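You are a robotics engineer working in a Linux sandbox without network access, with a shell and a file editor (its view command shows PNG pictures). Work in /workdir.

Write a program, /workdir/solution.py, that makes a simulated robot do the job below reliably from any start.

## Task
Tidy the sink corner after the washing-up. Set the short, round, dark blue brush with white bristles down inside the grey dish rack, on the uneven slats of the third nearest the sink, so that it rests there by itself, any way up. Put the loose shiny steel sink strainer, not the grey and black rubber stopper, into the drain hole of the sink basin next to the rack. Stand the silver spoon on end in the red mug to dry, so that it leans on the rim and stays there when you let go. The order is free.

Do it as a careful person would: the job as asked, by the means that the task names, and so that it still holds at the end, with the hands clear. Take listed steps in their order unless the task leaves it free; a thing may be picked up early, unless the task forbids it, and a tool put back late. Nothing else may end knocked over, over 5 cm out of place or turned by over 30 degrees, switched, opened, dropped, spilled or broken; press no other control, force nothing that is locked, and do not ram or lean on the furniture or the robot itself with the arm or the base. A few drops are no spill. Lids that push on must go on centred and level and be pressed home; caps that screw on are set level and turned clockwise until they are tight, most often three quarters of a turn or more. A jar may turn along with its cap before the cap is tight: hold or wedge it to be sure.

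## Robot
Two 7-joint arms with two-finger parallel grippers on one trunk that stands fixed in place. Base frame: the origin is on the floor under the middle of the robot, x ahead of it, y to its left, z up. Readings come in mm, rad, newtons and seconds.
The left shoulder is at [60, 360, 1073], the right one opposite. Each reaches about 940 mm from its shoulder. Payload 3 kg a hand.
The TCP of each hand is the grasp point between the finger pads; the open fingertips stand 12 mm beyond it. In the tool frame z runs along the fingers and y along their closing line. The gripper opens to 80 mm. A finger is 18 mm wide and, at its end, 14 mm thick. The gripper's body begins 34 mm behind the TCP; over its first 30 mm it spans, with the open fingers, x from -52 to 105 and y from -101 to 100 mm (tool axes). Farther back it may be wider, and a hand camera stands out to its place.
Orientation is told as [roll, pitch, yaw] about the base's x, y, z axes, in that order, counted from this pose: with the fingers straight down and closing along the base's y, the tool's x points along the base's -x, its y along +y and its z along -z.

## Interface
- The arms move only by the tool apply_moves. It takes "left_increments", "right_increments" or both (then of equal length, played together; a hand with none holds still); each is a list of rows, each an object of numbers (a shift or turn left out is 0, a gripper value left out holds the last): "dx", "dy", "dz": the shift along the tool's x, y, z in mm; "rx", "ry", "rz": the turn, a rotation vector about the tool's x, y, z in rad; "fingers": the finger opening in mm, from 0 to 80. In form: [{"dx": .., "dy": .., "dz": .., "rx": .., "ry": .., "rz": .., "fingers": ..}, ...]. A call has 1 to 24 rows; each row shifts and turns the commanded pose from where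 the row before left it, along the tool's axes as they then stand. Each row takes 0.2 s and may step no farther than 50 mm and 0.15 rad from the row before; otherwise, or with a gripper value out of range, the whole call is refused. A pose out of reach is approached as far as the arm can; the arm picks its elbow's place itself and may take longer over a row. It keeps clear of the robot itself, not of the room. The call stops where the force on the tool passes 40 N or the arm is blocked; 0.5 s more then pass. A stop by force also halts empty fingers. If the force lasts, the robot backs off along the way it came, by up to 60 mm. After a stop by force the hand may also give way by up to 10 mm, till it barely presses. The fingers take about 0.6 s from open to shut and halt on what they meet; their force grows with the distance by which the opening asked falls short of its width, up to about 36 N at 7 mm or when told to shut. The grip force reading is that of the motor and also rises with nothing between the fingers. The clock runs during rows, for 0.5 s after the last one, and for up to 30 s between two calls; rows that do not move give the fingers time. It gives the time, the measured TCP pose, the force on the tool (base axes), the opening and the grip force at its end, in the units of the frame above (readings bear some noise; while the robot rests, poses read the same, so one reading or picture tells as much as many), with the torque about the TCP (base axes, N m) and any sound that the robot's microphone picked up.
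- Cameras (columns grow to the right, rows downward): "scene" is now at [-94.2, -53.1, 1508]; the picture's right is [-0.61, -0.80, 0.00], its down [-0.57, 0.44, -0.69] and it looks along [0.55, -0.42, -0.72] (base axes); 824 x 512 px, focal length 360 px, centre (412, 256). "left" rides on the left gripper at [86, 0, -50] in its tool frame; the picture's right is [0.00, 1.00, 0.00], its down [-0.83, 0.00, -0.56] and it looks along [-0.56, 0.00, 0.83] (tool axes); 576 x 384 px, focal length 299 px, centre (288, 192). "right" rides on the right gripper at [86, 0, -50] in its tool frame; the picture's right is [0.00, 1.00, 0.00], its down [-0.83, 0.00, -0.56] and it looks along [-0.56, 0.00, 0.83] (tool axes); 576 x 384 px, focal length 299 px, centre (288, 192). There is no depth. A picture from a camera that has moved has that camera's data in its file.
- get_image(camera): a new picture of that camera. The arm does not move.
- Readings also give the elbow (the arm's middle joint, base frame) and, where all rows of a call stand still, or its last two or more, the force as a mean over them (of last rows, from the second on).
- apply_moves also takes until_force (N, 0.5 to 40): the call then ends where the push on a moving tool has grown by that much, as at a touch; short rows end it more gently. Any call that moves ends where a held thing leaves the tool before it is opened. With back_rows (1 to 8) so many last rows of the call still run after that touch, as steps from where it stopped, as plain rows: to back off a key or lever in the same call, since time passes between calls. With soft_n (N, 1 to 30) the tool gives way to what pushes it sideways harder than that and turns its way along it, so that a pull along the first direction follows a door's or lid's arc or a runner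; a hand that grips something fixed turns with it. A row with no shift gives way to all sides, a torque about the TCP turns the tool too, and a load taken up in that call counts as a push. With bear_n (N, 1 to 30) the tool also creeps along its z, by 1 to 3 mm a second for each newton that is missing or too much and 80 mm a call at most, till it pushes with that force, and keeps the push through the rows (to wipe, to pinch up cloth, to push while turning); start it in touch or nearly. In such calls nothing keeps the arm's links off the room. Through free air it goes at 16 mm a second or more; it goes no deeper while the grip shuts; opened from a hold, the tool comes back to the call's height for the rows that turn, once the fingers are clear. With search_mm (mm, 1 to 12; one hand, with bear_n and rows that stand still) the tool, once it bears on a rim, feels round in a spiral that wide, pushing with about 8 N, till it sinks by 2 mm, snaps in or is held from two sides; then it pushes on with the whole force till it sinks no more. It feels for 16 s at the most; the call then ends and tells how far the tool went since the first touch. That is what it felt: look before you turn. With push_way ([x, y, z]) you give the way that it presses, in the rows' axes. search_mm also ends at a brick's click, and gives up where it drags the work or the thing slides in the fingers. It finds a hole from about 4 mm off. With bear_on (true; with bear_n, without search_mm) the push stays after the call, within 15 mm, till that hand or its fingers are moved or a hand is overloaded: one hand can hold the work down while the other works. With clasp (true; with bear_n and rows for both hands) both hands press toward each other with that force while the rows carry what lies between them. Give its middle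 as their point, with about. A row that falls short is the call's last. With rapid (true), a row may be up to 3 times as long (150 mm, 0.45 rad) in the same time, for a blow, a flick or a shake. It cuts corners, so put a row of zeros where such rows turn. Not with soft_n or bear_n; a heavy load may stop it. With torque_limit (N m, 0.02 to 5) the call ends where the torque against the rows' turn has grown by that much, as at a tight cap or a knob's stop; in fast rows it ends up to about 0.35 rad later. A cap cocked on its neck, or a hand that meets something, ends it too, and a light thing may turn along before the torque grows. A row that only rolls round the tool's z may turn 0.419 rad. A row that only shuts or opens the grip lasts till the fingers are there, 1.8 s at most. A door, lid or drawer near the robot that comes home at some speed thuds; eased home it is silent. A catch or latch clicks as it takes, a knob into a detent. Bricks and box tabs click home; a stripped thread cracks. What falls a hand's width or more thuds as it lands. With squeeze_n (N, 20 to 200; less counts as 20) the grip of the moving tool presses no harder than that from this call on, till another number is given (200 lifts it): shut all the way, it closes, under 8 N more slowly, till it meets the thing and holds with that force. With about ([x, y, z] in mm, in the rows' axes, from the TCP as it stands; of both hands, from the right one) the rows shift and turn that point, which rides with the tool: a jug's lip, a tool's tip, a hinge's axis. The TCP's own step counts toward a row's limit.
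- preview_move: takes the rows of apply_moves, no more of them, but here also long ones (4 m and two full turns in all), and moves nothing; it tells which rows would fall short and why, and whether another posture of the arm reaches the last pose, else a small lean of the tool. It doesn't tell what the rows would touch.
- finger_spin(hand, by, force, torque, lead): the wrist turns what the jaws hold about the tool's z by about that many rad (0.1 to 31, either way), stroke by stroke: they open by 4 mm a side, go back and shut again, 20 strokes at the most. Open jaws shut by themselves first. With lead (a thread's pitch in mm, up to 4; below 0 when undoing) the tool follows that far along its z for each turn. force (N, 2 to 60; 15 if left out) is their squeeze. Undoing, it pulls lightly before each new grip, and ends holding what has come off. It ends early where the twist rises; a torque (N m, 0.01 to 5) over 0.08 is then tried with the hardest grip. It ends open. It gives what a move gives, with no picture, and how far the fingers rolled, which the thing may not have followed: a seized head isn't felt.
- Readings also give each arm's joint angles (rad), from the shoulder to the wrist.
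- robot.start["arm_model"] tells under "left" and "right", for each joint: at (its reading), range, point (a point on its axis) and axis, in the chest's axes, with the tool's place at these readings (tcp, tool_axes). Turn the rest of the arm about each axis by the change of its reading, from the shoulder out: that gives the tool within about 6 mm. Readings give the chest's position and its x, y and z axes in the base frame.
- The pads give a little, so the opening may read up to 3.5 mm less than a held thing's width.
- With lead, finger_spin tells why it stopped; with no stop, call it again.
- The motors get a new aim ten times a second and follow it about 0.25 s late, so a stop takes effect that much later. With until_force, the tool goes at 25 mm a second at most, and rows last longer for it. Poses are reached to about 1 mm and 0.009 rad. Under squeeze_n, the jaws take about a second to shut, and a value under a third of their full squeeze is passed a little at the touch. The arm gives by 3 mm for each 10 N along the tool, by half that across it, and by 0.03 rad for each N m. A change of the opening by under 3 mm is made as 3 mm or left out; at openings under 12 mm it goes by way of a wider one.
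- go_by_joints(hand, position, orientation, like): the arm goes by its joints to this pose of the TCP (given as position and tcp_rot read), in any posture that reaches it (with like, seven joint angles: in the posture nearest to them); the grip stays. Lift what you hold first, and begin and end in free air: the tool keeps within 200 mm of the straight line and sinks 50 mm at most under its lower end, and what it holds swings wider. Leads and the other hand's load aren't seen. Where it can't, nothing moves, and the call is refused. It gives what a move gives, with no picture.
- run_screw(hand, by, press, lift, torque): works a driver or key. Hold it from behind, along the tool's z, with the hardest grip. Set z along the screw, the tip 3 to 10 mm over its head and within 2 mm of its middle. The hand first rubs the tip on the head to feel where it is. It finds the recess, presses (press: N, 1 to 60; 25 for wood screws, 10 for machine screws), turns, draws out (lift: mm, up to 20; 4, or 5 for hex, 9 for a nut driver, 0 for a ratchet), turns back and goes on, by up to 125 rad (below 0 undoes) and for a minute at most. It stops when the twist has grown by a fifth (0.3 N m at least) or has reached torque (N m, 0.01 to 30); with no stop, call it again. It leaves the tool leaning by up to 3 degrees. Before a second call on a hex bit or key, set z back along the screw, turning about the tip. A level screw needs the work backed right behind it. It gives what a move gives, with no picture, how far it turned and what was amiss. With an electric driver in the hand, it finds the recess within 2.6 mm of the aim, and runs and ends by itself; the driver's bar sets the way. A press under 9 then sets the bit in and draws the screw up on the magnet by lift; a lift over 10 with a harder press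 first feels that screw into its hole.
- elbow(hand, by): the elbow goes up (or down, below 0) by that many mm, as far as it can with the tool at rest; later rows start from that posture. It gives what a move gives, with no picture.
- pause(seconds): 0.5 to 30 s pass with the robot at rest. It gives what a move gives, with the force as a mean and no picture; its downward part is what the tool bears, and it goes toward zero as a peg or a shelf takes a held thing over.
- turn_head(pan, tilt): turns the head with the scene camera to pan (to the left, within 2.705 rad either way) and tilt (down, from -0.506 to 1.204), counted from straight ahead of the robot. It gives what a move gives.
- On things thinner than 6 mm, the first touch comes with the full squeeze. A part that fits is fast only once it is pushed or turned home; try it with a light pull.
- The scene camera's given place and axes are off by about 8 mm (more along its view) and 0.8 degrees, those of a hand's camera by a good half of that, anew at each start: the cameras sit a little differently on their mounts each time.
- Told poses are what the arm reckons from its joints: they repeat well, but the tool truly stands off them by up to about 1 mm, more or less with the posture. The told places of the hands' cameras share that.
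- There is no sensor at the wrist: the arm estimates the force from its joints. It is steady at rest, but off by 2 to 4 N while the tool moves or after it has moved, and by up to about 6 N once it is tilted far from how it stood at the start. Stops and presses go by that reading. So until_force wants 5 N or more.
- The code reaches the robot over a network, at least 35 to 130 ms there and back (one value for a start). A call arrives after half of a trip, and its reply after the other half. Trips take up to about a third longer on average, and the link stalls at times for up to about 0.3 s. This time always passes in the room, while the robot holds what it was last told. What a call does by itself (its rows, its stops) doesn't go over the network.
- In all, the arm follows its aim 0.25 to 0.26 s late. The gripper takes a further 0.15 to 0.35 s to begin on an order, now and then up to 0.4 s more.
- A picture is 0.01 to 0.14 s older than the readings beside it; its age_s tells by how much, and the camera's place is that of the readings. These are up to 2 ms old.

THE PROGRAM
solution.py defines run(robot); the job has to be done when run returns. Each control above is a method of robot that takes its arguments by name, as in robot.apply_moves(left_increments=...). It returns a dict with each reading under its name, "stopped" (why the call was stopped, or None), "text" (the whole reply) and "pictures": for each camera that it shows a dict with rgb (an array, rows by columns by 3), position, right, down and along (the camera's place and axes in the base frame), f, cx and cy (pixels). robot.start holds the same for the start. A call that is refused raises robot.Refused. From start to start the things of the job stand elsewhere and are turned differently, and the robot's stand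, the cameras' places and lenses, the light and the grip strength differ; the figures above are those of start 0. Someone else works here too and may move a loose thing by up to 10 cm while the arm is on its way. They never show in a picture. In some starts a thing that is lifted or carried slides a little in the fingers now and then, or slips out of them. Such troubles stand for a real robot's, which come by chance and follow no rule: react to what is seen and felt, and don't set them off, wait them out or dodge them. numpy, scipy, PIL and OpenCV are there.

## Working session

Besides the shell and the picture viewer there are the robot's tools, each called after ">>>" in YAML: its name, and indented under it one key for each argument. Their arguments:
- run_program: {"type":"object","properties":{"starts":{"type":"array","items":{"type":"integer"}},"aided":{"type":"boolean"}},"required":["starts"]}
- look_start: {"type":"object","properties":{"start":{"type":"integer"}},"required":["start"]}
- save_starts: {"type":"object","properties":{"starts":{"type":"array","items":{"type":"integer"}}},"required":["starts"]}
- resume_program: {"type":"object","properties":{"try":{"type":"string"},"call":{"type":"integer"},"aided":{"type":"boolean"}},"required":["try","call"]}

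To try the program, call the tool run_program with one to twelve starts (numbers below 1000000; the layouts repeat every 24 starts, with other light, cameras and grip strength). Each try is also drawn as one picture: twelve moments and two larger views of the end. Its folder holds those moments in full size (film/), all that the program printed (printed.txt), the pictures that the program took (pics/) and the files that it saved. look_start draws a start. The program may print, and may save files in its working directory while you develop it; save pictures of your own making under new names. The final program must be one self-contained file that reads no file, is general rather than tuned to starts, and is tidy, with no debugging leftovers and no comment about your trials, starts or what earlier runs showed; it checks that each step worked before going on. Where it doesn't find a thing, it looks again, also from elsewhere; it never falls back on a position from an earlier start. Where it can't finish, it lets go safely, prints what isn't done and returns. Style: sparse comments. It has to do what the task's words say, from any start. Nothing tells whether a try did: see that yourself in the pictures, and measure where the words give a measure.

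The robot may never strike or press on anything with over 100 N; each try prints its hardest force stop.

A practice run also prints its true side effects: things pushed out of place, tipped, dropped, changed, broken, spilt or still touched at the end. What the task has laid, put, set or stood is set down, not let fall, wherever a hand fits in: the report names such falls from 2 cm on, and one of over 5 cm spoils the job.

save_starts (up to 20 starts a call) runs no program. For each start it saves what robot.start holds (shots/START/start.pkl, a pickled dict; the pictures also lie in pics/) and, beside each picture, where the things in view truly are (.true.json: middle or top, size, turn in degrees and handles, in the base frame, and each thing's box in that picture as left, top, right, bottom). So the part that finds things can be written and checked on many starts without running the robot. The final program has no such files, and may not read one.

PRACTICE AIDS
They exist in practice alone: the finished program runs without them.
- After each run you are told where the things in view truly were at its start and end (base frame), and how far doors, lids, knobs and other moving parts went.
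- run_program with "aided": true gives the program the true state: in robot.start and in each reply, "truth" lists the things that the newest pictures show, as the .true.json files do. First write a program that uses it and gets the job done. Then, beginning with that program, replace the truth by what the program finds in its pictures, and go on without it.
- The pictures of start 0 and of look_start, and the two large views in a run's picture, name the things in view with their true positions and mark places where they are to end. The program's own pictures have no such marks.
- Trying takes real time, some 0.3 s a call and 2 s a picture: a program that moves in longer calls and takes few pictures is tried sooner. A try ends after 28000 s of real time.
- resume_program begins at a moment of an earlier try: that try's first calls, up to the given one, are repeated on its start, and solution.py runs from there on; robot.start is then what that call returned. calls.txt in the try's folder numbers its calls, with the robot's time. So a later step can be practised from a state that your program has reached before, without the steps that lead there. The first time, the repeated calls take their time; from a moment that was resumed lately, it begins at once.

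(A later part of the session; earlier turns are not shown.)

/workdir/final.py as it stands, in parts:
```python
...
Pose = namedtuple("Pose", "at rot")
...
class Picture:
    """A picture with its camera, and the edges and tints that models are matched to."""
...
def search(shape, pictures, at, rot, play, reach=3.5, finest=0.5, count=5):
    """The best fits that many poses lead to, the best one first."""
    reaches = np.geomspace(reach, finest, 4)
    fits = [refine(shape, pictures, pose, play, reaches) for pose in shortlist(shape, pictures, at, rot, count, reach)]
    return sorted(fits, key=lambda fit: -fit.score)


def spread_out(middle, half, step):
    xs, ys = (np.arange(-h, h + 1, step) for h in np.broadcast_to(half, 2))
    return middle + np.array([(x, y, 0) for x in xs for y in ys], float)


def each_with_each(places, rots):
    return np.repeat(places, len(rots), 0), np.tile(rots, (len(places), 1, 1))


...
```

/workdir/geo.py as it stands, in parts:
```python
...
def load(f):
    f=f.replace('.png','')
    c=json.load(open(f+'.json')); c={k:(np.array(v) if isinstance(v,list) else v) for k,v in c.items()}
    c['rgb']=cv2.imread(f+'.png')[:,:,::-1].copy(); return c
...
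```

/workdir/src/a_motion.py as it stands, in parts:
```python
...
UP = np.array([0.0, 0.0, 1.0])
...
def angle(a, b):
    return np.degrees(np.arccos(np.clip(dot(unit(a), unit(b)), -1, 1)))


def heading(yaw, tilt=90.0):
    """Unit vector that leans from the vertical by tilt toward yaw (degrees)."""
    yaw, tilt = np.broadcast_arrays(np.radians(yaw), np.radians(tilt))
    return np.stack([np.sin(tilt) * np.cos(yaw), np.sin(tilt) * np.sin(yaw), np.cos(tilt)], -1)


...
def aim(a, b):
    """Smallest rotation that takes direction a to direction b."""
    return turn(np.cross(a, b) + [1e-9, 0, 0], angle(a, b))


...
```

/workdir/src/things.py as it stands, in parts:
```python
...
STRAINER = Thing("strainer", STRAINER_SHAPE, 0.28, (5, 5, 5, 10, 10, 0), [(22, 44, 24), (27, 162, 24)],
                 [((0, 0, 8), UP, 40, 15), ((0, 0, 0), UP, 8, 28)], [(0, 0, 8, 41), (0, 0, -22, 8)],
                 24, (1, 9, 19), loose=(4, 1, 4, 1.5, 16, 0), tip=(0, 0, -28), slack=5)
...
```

```bash
cd /workdir && sed -n '/^485/,$p' runs/029_start103/dev.txt | grep -v DEVI | cut -c1-150; cat > t33.py <<'EOF'
exec(open('/workdir/v2.py').read())
cases=[]
for r,i,PP,T,D in pickle.load(open('/tmp/drain_cases.pkl','rb')):
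    P=[]
    for d,f,eye,ax in PP:
        p=Picture(d,np.zeros(6),f); p.eye,p.axes=eye,ax; P.append(p)
    cases.append((r,i,P,Pose(*T),D))
def hyp(drain,half,step,zs,tilts,k):
    places = np.vstack([spread_out(drain + UP * z, half, step) for z in zs])
    axes = [heading(np.arange(0, 360, k / max(tilt, 1)), tilt) for tilt in tilts]
    return each_with_each(places, aim(UP, np.vstack(axes)))
hard=[c for c in cases if angle(c[3].rot[:,2],UP)>30]+cases[:6]
for name,args,reach,count in (('old',(12,4,np.arange(735,761,5),(.1,11,22,33,44),1000),2,5),('dense',(9,3,np.arange(735,764,4),np.arange(0.1,45,7),450),1.5,6),('dense2',(9,3,np.arange(735,764,4),np.arange(0.1,45,7),450),1.1,8),('dense3',(9,3,np.arange(735,764,4),np.arange(0.1,45,7),450),2,8)):
    o=[];t=time.time()
    for r,i,P,T,D in hard*2:
        f=search(STRAINER.shape,P,*hyp(D,*args),np.multiply(STRAINER.play,.5),reach,count=count)[0]
        o.append(f'{int(100*f.score)}'+('' if np.linalg.norm(f.at-T.at)<3 and angle(f.rot[:,2],T.rot[:,2])<5 else '!'))
    print(name,' '.join(o),round((time.time()-t)/len(o),2))
EOF
python t33.py
```

```text
485 seek spoon [86, 87] [-179.  533.  919.] tilt 175.0 0.29 err [ 0.8 -1.1 -1.1] 0d 0.7s
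492 seek mug [88, 89] [-211.  401.  958.] tilt 0.0 0.5 err [-0.3 -1.6  0.7] 1d 0.5s
501   head 90 [ 8.9  6.9 -1. ] 0.8
501   spoon_grasp r [-32.6  28.    5.8] gap 9.0 cost 15.5 
501   spoon_set_down r [-45.2  -0.4  22. ] gap 12.4 cost 1.2 
501   spoon_grasp r [-31.9  30.6   0.1] gap 8.0 cost 1.4 
501   spoon_set_down r [-46.1   0.3  21.9] gap 12.0 cost 1.2 
501   spoon_grasp l [-28.2   1.6  -3.7] gap 11.3 cost 26.6 
501   spoon_set_down l [-111.7  -18.1   16.6] gap 11.6 cost 2.8 
501   spoon_grasp l [-27.6  33.5  -0.1] gap 7.5 cost 8.2 
501   spoon_set_down l [65.8 -0.4 22. ] gap 14.4 cost 1.2 
517   confirm 91 0.29 0.7
519   confirm 92 0.29 1.5
529   load 93  [27.2 -0.  24.7] w 9.9 err [ 1.2 -0.9 -0.9] 1d
529   spoon_set_down r [35.  -2.3 19.8] gap 11.9 cost 1.4 
539   load 94  [27.2 -0.  24.7] w 9.9 err [-0.6 -0.6 -1.2] 2d
539   head 95 [ 0.2  0.1 -0.3] 0.8
541   load 96  [27.2 -0.  24.7] w 9.9 err [-1.8 -0.5 -1.7] 2d
541   head 97 [ 0.7 -0.  -1.2] 0.72
546   lowered -2.4 w 9.9
566 seek mug [98, 99] [-211.  402.  958.] tilt 0.0 0.48 err [-0.9 -1.4  0.5] 1d 0.3s
566 seek spoon [98, 99] [-183.  420.  997.] tilt 62.0 0.38 err [-0.6 -1.4 -1.7] 1d 1.2s
575 end
old 35 15! 33 34 20! 32 19! 20! 20! 19! 28 40 36 33 44 41 35 15! 33 34 20! 32 19! 21! 20! 19! 28 40 36 33 44 41 0.45
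dense 35 31 33 34 30 32 31 34 32 31 28 40 36 33 44 41 35 31 33 34 30 32 31 34 32 31 28 40 36 33 44 41 0.53
dense2 35 31 33 34 30 32 31 34 32 31 28 40 36 33 44 41 35 31 33 34 30 32 31 34 32 31 28 40 36 33 44 41 0.57
dense3 35 31 33 34 30 32 31 34 32 31 28 40 35 33 44 41 35 31 33 34 30 32 31 34 32 31 28 40 36 33 44 41 0.56
```

```bash
cd /workdir && ls && wc -l src/*.py && cat src/a_motion.py
```

```text
__pycache__
aid.py
aid2.py
build.py
cal.py
dev.py
devlog.py
e_all.py
e_pick.py
ed.py
final.py
geo.py
kin.py
lg.py
lib.py
m1.py
m2.py
m3.py
mont.py
off.py
ov.py
pics
rep.py
runs
s1.py
s2.py
sheet.py
shots
solution.py
src
src_019
src_aided
start0
t1.py
t10.py
t11.py
t12.py
t13.py
t14.py
t15.py
t2.py
t20.py
t21.py
t22.py
t23.py
t24.py
t25.py
t26.py
t27.py
t28.py
t29.py
t3.py
t30.py
t31.py
t32.py
t33.py
t4.py
t5.py
t6.py
t7.py
t8.py
t9.py
tab.py
tomo.py
tomo2.py
tomo3.py
tomo4.py
v2.py
vt.py
  476 src/a_motion.py
  331 src/b_vision.py
  122 src/c_job.py
  482 src/d_job.py
  116 src/things.py
    9 src/things_aid.py
 1536 total
"""Tidy the sink corner: brush into the rack, strainer into the drain, spoon into the mug."""
import contextlib
import functools
import itertools
from collections import namedtuple
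from dataclasses import dataclass

import cv2
import numpy as np
from scipy.optimize import least_squares, minimize
from scipy.spatial.transform import Rotation

UP = np.array([0.0, 0.0, 1.0])
TOOL_DOWN = np.diag([-1.0, 1.0, -1.0])
CAMERA_AT = np.array([86.0, 0.0, -50.0])
CAMERA_ALONG = np.array([-0.56, 0.0, 0.83])

# Heights of the kitchen's surfaces in mm.
COUNTER_Z = 910.0
DECK_Z = 914.0
MAT_Z = 929.0
SLATS_Z = 941.0
BASIN_Z = 757.0
DRAIN_Z = 745.0
MUG_FLOOR_Z = 917.0

rng = np.random.default_rng(1)


class Trouble(Exception):
    """A step did not go as planned."""


class NotFound(Trouble):
    """A thing was seen nowhere."""


class OutOfSight(Trouble):
    """No hand can bring its camera to look at a place."""


# ---------------------------------------------------------------- geometry

def unit(v):
    v = np.asarray(v, float)
    return v / np.maximum(np.linalg.norm(v, axis=-1, keepdims=True), 1e-9)


def dot(a, b):
    return np.sum(a * b, axis=-1)


def flat(v):
    return np.asarray(v, float) * [1, 1, 0]


def angle(a, b):
    return np.degrees(np.arccos(np.clip(dot(unit(a), unit(b)), -1, 1)))


def heading(yaw, tilt=90.0):
    """Unit vector that leans from the vertical by tilt toward yaw (degrees)."""
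    yaw, tilt = np.broadcast_arrays(np.radians(yaw), np.radians(tilt))
    return np.stack([np.sin(tilt) * np.cos(yaw), np.sin(tilt) * np.sin(yaw), np.cos(tilt)], -1)


def turn(axis, degrees):
    vector = unit(axis) * np.radians(degrees)[..., None]
    return Rotation.from_rotvec(vector).as_matrix()


def apply(matrix, v):
    return np.einsum("...ij,...j->...i", matrix, v)


def across(v, axis):
    """Unit vector along the part of v that is square to axis."""
    return unit(v - dot(v, axis)[..., None] * axis)


def square(z, y):
    """Axes with that y, and with z as nearly as it allows."""
    z = across(z, y)
    return np.stack([np.cross(y, z), y, z], -1)


def aim(a, b):
    """Smallest rotation that takes direction a to direction b."""
    return turn(np.cross(a, b) + [1e-9, 0, 0], angle(a, b))


def box_gap(points, low, high, rounding=0.0):
    low, high = np.array(low, np.float32), np.array(high, np.float32)
    d = [np.abs(c - (a + b) / 2) - ((b - a) / 2 - rounding) for c, a, b in zip(points, low, high)]
    outside = np.sqrt(sum(np.maximum(c, 0) ** 2 for c in d))
    return outside + np.minimum(np.maximum(np.maximum(d[0], d[1]), d[2]), 0) - rounding


def rod_gap(points, a, b, radius):
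    a = np.array(a, np.float32)
    d = np.array(b, np.float32) - a
    rel = [c - o for c, o in zip(points, a)]
    t = np.clip(sum(c * k for c, k in zip(rel, d)) / max(float(d @ d), 1e-6), 0, 1)
    return np.sqrt(sum((c - t * k) ** 2 for c, k in zip(rel, d))) - radius


def drum_gap(points, middle, axis, radius, half_length):
    rel = [c - np.float32(o) for c, o in zip(points, middle)]
    along = np.abs(sum(c * np.float32(k) for c, k in zip(rel, axis)))
    side = np.sqrt(np.maximum(sum(c * c for c in rel) - along ** 2, 0)) - radius
    end = along - half_length
    return np.hypot(np.maximum(side, 0), np.maximum(end, 0)) + np.minimum(np.maximum(side, end), 0)


class Room:
    """Obstacles; the fixed ones are measured from the middle of the drain."""

    def __init__(self, drain):
        self.drain = flat(drain)
        self.rack = self.drain + [105, 461, 0]
        self.spout = 135.0
        self.things = {}

    def tap(self, spout=None):
        out = heading(self.spout if spout is None else spout)
        foot = self.drain + [243, -189, 0]
        arc = [foot + out * 112 * (1 - np.cos(t)) + UP * (1224 + 112 * np.sin(t))
               for t in np.linspace(0, 2.95, 7)]
        line = [foot + UP * 925, foot + UP * 1060] + arc + [foot + out * 245 + UP * 1108]
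        return list(zip(line, line[1:], [25] + [15] * 7 + [19]))

    def gap(self, points, ignore=()):
        """Distance from each point to the nearest obstacle."""
        world = np.moveaxis(points, -1, 0).astype(np.float32)
        p = [c - np.float32(o) for c, o in zip(world, self.drain)]
        hollow = -box_gap(p, (-194, -174, BASIN_Z), (182, 188, 2000), 50)
        above = p[2] - np.where(p[1] < 255, DECK_Z, COUNTER_Z).astype(np.float32)
        gaps = [np.where(hollow > 0, np.hypot(hollow, np.maximum(above, 0)), np.maximum(hollow, above)),
                343 - p[0],
                box_gap(p, (145, -520, 905), (310, 115, 922)),
                box_gap(p, (175, -520, 905), (305, 102, MAT_Z)),
                box_gap(p, (120, -700, 900), (345, -220, 1020)),
                box_gap(p, (-300, -2000, 900), (345, -650, 1160))]
        r = [c - np.float32(o) for c, o in zip(world, self.rack)]
        inside = box_gap(r, (-150, -160, SLATS_Z), (146, 165, 2000))
        gaps += [np.maximum(box_gap(r, (-168, -195, 900), (170, 225, 1008)), -inside),
                 box_gap(r, (-58, -5, 900), (70, 170, 985)),
                 box_gap(r, (-135, -224, 998), (150, -190, 1016)),
                 box_gap(r, (160, -200, 900), (240, -40, 1048))]
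        gaps += [rod_gap(world, *rod) for rod in self.tap()]
        gaps += [drum_gap(world, *drum) for name, drums in self.things.items() if name not in ignore
                 for drum in drums]
        return functools.reduce(np.minimum, gaps)

    def support(self, points):
        """Height of the surface that a thing rests on at each point."""
        x, y = np.moveaxis(points - self.drain, -1, 0)[:2]
        u, v = np.moveaxis(points - self.rack, -1, 0)[:2]
        return np.select([(x > 145) & (x < 310) & (y > -520) & (y < 115),
                          (x > -200) & (x < 190) & (np.abs(y) < 190),
                          (np.abs(u) < 160) & (np.abs(v) < 180),
                          (x > -242) & (x < 290) & (y < 250)],
                         [MAT_Z, BASIN_Z, SLATS_Z, DECK_Z], COUNTER_Z)

    def over_top(self, points):
        """How far inside the counter's edges each point is."""
        p = points - self.drain
        return np.minimum(np.minimum(p[..., 0] + 294, 875 - p[..., 1]), p[..., 1] + 240)


# ---------------------------------------------------------------- arms

HAND_BALLS = np.array(
    [(0, y, -52, 19) for y in np.linspace(-82, 82, 9)]
    + [(0, y, -88, 22) for y in np.linspace(-76, 76, 6)]
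    + [(x, y, -43, 10) for x in (-8, 8) for y in (-90, 90)]
    + [(88, 0, -66, 21), (55, 0, -84, 13), (-39, 0, -57, 20), (-39, 0, -72, 20),
       (0, -72, -124, 24), (0, 72, -124, 24), (0, 0, -126, 48), (0, 0, -165, 52),
       (0, 0, -207, 54), (0, 0, -252, 56)], float)
FINGER_BALLS = np.array([(-4, 7, 4, 7), (4, 7, 4, 7), (0, 8, -7, 9), (0, 17, -24, 10)], float)
FOREARM_BALLS = [(330, 0, 62), (280, 0, 62), (235, 0, 62), (195, 15, 60), (160, 35, 56),
                 (120, 58, 50), (80, 70, 52), (40, 78, 54), (0, 80, 56), (0, 0, 58)]


class Arm:
    """Kinematics of one arm and a cover of balls round it, for many postures at once."""

    def __init__(self, start, side):
        model = start["arm_model"][side]
        chest, axes = np.array(start["chest position"]), np.array(start["chest axes"])
        self.side = side
        self.zero = np.array(model["at"])
        self.low, self.high = np.array(model["range"]).T
        self.low[[0, 2]], self.high[[0, 2]] = -2.1, 2.1
        self.points = np.array(model["point"]) @ axes + chest
        self.axes = unit(np.array(model["axis"]) @ axes)
        self.tcp = np.array(model["tcp"]) @ axes + chest
        self.rot = Rotation.from_matrix((np.array(model["tool_axes"]) @ axes).T).as_matrix()
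        self.skew = np.cross(np.eye(3), self.axes[:, None])
        self.shoulder, _, upper, elbow, wrist = self.points[:5]
        back = self.axes[4] * np.sign(self.axes[4] @ (elbow - wrist))
        inward = self.axes[5] * (1 if side == "right" else -1)
        balls = [(2, self.shoulder + (upper - self.shoulder) * k, 66) for k in (0.55, 0.8)]
        balls += [(3, elbow + self.axes[3] * k, 66) for k in (-45, 45)]
        balls += [(4, wrist + back * a + inward * b, r) for a, b, r in FOREARM_BALLS]
        balls += [(5, (wrist + self.tcp - 215 * self.rot[:, 2]) / 2, 58)]
        self.links, self.centres, self.radii = map(np.array, zip(*balls))
        self.load = np.zeros((0, 4))

    def frames(self, q):
        d = (q - self.zero)[:, :, None, None]
        turns = np.eye(3) + np.sin(d) * self.skew + (1 - np.cos(d)) * (self.skew @ self.skew)
        shifts = self.points - apply(turns, self.points)
        for i in range(1, 7):
            shifts[:, i] = shifts[:, i - 1] + apply(turns[:, i - 1], shifts[:, i])
            turns[:, i] = turns[:, i - 1] @ turns[:, i]
        return turns, shifts, apply(turns[:, 6], self.tcp) + shifts[:, 6], turns[:, 6] @ self.rot

    def tool(self, q):
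        return [v[0] for v in self.frames(q[None])[2:]]

    def solve(self, p, rot, q, steps):
        """Least-motion inverse kinematics, as the robot's own follows a row."""
        for step in range(steps + 1):
            turns, shifts, at, now = self.frames(q)
            error = np.hstack([(p - at) / 1000, Rotation.from_matrix(rot @ now.swapaxes(1, 2)).as_rotvec()])
            if step == steps:
                return q, np.abs(error * [1, 1, 1, 0.2, 0.2, 0.2]).max(1) < 6e-4
            axes = apply(turns, self.axes)
            levers = at[:, None] - apply(turns, self.points) - shifts
            jac = np.concatenate([np.cross(axes, levers) / 1000, axes], 2)
            dq = (jac @ np.linalg.solve(jac.swapaxes(1, 2) @ jac + 1e-4 * np.eye(6), error[..., None]))[..., 0]
            dq *= np.minimum(1, 0.5 / np.maximum(np.abs(dq).max(1, keepdims=True), 1e-9))
            q = np.clip(q + dq, self.low, self.high)

    def balls(self, q, width, loaded=True):
        """Centres and radii: the links, then the hand, the fingers and the load."""
        turns, shifts, at, rot = self.frames(q)
        finger = FINGER_BALLS + [0, width / 2, 0, 0]
        own = np.vstack([HAND_BALLS, finger, finger * [1, -1, 1, 1], self.load[:None if loaded else 0]])
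        links = apply(turns[:, self.links], self.centres) + shifts[:, self.links]
        hand = at[:, None] + own[:, :3] @ rot.swapaxes(1, 2)
        return np.concatenate([links, hand], 1), np.r_[self.radii, own[:, 3]]

    def strain(self, q):
        """Cost of coming near the joints' stops or the stretched arm."""
        room = np.minimum(q - self.low, self.high - q)
        return (np.maximum(0.22 - room, 0) ** 2).sum(1) * 500 + np.maximum(0.85 - q[:, 3], 0) ** 2 * 150

    def postures(self, p):
        """Random postures that point toward p."""
        n = len(p)
        q = rng.uniform([-0.5, -0.9, -1.5, 1.0, -1.2, 0.3, -3.2], [0.5, 1.1, 1.5, 2.7, 1.2, 2.0, 1.7], (n, 7))
        way = p - self.shoulder
        q[:, 0] += np.arctan2(way[:, 1], way[:, 0]) * np.sign(self.axes[0, 2]) - 0.7 * q[:, 2]
        return np.clip(q, self.low, self.high)


Plan = namedtuple("Plan", "arm x poses q cost gap")
JOINT_SWEEP = np.array([1, 1, 1, 1, 0.6, 0.6, 0.4])
N_LINKS = len(FOREARM_BALLS) + 5
FINGERS = slice(N_LINKS + len(HAND_BALLS), N_LINKS + len(HAND_BALLS) + 2 * len(FINGER_BALLS))


class Body:
    """Plans and makes the robot's moves."""

    def __init__(self, robot):
        self.robot = robot
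        self.state = dict(robot.start)
        self.arms = {side: Arm(robot.start, side) for side in ("right", "left")}
        self.room = None

    def call(self, control, **arguments):
        try:
            reply = getattr(self.robot, control)(**arguments)
        except self.robot.Refused as refusal:
            raise Trouble(f"{control} was refused: {refusal}") from None
        self.state.update(reply)
        return reply

    def joints(self, arm):
        return np.array(self.state[f"{arm.side}_joint angles"])

    def width(self, arm):
        return self.state[f"{arm.side}_gripper_width"]

    def pose(self, arm):
        rot = Rotation.from_euler("xyz", self.state[f"{arm.side}_tcp_rot"]).as_matrix() @ TOOL_DOWN
        return np.array(self.state[f"{arm.side}_position"]), rot

    def other(self, arm):
        return self.arms["left" if arm.side == "right" else "right"]

    def gaps(self, arm, q, width, ignore=(), loaded=True):
        """Free room round each of the arm's balls, and their centres."""
        centres, radii = arm.balls(q, width, loaded)
        gaps = self.room.gap(centres, ignore) - radii
        points = np.moveaxis(centres, -1, 0).astype(np.float32)
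        own = rod_gap(points[:, :, 8:], arm.shoulder - 400 * UP, arm.shoulder + 30 * UP, 105)
        gaps[:, 8:] = np.minimum(gaps[:, 8:], own - radii[8:])
        gaps = np.minimum(gaps, rod_gap(points, (-130, 0, 700), (-130, 0, 1520), 110) - radii)
        other = self.other(arm)
        theirs, sizes = other.balls(self.joints(other)[None], 80)
        near = [0, 2, 3, 5, 8, 10, 12, 13, N_LINKS + 1, N_LINKS + 7, FINGERS.start - 3, FINGERS.start - 1]
        theirs = np.vstack([theirs[0, near], other.shoulder, other.shoulder - 150 * UP])
        for centre, size in zip(theirs, np.r_[np.maximum(sizes[near], 60), 90, 90]):
            gaps = np.minimum(gaps, rod_gap(points, centre, centre, size + 30) - radii)
        return gaps, centres

    def choose(self, arm, bounds, build, width, ignore=(), margin=12.0, touch=0.0, effort=5, stay=0.6,
               sights=()):
        """Search build's parameters and the arm's posture for the best chain of poses.

        build(x) gives positions, rotations and a cost; the chain runs from the pose that
        matters out into free air. touch is how much nearer than the hand the fingers may come;
        sights are lines of sight that the arm should stay out of.
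        """
        low, high = np.array(bounds, float).T
        here = self.joints(arm)
        x = rng.uniform(low, high, (700, len(low)))
        q, best = None, None
        for step in range(effort):
            p, rot, cost = build(x)
            if q is None:
                q = arm.postures(p[:, 0])
                q[::3] = here
            q, ok = arm.solve(p[:, 0], rot[:, 0], q, 8 if step else 18)
            keep = np.flatnonzero(ok & np.isfinite(cost))
            if not len(keep):
                return best
            x, q, p, rot, cost = x[keep], q[keep], p[keep], rot[keep], cost[keep]
            outer, least = q, np.full(len(q), np.inf)
            for k in range(p.shape[1]):
                if k:
                    before = outer
                    outer, ok = arm.solve(p[:, k], rot[:, k], outer, 3)
                    cost = cost + 500 * ~ok + 60 * np.maximum(np.abs(outer - before).max(1) - 0.35, 0)
                last = k == p.shape[1] - 1
                gaps, centres = self.gaps(arm, outer, width, () if last else ignore, loaded=last)
                if not last:
                    gaps[:, FINGERS] += touch
                gap = gaps.min(1)
                least = np.minimum(least, gap)
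                cost = cost + arm.strain(outer) / p.shape[1]
            cost = cost + 20 * np.maximum(1 - least / margin, 0) ** 2 + 0.3 * np.maximum(25 - gap, 0)
            for sight in sights:
                cost = cost + 0.1 * np.maximum(-rod_gap(np.moveaxis(centres, -1, 0), *sight, 110).min(1), 0)
            cost = cost + stay * np.linalg.norm((outer - here) * [1, 1, 1, 1, 1, 1, 0.5], axis=1)
            order = np.argsort(cost)[:24]
            i = order[0]
            if least[i] > 0 and cost[i] < 300 and (best is None or cost[i] < best.cost):
                best = Plan(arm, x[i], list(zip(p[i], rot[i])), outer[i], cost[i], least[i])
            parents = order[(rng.random(220) ** 2 * len(order)).astype(int)]
            spread = 0.72 ** step * rng.random((220, 1))
            x = np.clip(x[parents] + rng.normal(size=(220, len(low))) * (high - low) * 0.2 * spread, low, high)
            q = np.clip(q[parents] + rng.normal(size=(220, 7)) * 0.5 * spread, arm.low, arm.high)
        return best

    def hazard(self, arm, q):
        """How badly each posture crowds the room or lifts a load high or near the edge; also its least gap."""
        gaps, centres = self.gaps(arm, q, self.width(arm))
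        cost = (np.maximum(38 - gaps, 0) ** 2).sum(1) / 100 + np.maximum(15 - gaps, 0).sum(1) * 3 + arm.strain(q)
        if len(arm.load):
            load = centres[:, FINGERS.stop:]
            cost += np.maximum((load[..., 2] - arm.load[:, 3]).min(1) - COUNTER_Z - 30, 0) / 12
            cost += (np.maximum(130 - self.room.over_top(load), 0) ** 2).mean(1) / 500
        return cost, gaps.min(1)

    def route(self, arm, goal):
        """A smooth, short and safe path through the joints' space, and the least gap at each of its postures."""
        t, orders = np.linspace(0, 1, 41)[:, None], np.arange(1, 7)
        straight = self.joints(arm) * (1 - t) + goal * t
        waves = np.sin(np.pi * t * orders) / orders
        nudges = np.vstack([np.zeros(7), 0.004 * np.eye(7)])

        def rate(bends):
            path = straight + waves @ bends.reshape(-1, 7)
            probes = (path[1:] + path[:-1])[:, None] / 2 + nudges
            hazard = self.hazard(arm, probes.reshape(-1, 7))[0].reshape(-1, 8)
            steps = np.diff(path, axis=0) * JOINT_SWEEP
            length, here = np.linalg.norm(steps, axis=1, keepdims=True) + 1e-6, hazard[:, :1]
            slope = (waves[1:] + waves[:-1]).T @ ((hazard[:, 1:] - here) / 0.008 * length)
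            slope += np.diff(waves, axis=0).T @ (steps * JOINT_SWEEP * (here / length + 80))
            return (here * length + 40 * length ** 2).sum(), slope.ravel()

        gap = self.hazard(arm, straight)[1]
        wanted = min(20, gap[0] - 4, gap[-1] - 4)
        best = (np.inf, straight, gap)
        if gap.min() > wanted + 15 and not len(arm.load):
            return straight, gap
        for trial, wide in enumerate(np.linspace(0, 1.2, 12)):
            pool = rng.normal(size=(40, 6, 7)) * wide * rng.random((40, 1, 1)) / orders[:, None] ** 2
            rough = self.hazard(arm, (straight + waves @ pool)[:, ::2].reshape(-1, 7))[0].reshape(40, -1).sum(1)
            found = minimize(rate, pool[rough.argmin()].ravel(), jac=True, method="L-BFGS-B", options={"maxfun": 45})
            path = np.clip(straight + waves @ found.x.reshape(-1, 7), arm.low, arm.high)
            if found.fun < best[0]:
                best = found.fun, path, self.hazard(arm, path)[1]
            if best[2].min() > wanted and (trial > 2 or not len(arm.load)):
                break
        if best[2].min() < min(5, wanted):
            raise Trouble(f"no clear way for the {arm.side} arm")
        return best[1:]

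    def hop(self, arm, q):
        p, rot = arm.tool(q)
        rpy = Rotation.from_matrix(rot @ TOOL_DOWN).as_euler("xyz")
        return self.call("go_by_joints", hand=arm.side, position=p.tolist(), orientation=rpy.tolist(),
                         like=q.tolist())["stopped"]

    def stages(self, arm, goal):
        """The fewest postures of a route with safe hops between them; hops are short where room is scarce."""
        path, gap = self.route(arm, goal)
        last = 0
        for k in range(2, len(path)):
            room = np.minimum(gap[last:k + 1], 110)
            chord = self.hazard(arm, np.linspace(path[last], path[k], len(room)))[1]
            long = np.linalg.norm((path[k] - path[last]) * JOINT_SWEEP) ** 2 > max(room.min(), 8) / 150
            if long or (chord < np.minimum(0.85 * room - 1, 45)).any():
                last = k - 1
                yield path[last]
        yield goal

    def travel(self, arm, goal):
        """Go to a posture through free air; draw back from anything in the way."""
        for q in list(self.stages(arm, goal)):
            before = self.joints(arm)
            stopped = self.hop(arm, q)
            if stopped:
                if not len(arm.load) or self.width(arm) > 1:
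                    self.hop(arm, before)
                raise Trouble(stopped)

    def move(self, arm, poses, step=30.0, touch=None):
        """Straight moves through the poses; with touch, tells whether that force ended them."""
        p, rot = self.pose(arm)
        rows = []
        for goal, goal_rot in poses:
            spin = Rotation.from_matrix(rot.T @ goal_rot).as_rotvec()
            n = int(max(np.linalg.norm(goal - p) / step, np.linalg.norm(spin) / min(step / 250, 0.14))) + 1
            for _ in range(n):
                rows.append(dict(zip(("dx", "dy", "dz", "rx", "ry", "rz"),
                                     (np.r_[rot.T @ (goal - p), spin] / n).tolist())))
                rot = rot @ Rotation.from_rotvec(spin / n).as_matrix()
            p = goal
        options = {"until_force": touch} if touch else {}
        for first in range(0, len(rows), 24):
            reply = self.call("apply_moves", **{f"{arm.side}_increments": rows[first:first + 24]}, **options)
            if reply["stopped"]:
                if touch:
                    return True
                raise Trouble(reply["stopped"])
        return False

    def shift(self, arm, by, **options):
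        p, rot = self.pose(arm)
        return self.move(arm, [(p + by, rot)], **options)

    def grip(self, arm, width, **options):
        rows = [{"fingers": float(np.clip(width, 0, 80))}, {}, {}]
        self.call("apply_moves", **{f"{arm.side}_increments": rows}, **options)
        return self.width(arm)

    @contextlib.contextmanager
    def close_in(self, plan, way_out=None):
        """Go to the free end of a plan's chain; whatever happens, come back out along that many of its poses."""
        self.travel(plan.arm, plan.q)
        try:
            yield
        finally:
            inmost = plan.poses[0][0]
            for _ in range(3):
                out = np.linalg.norm(self.pose(plan.arm)[0] - inmost) + 3
                rest = [pose for pose in plan.poses[:way_out] if np.linalg.norm(pose[0] - inmost) > out]
                with contextlib.suppress(Trouble):
                    self.move(plan.arm, rest, 15)
```

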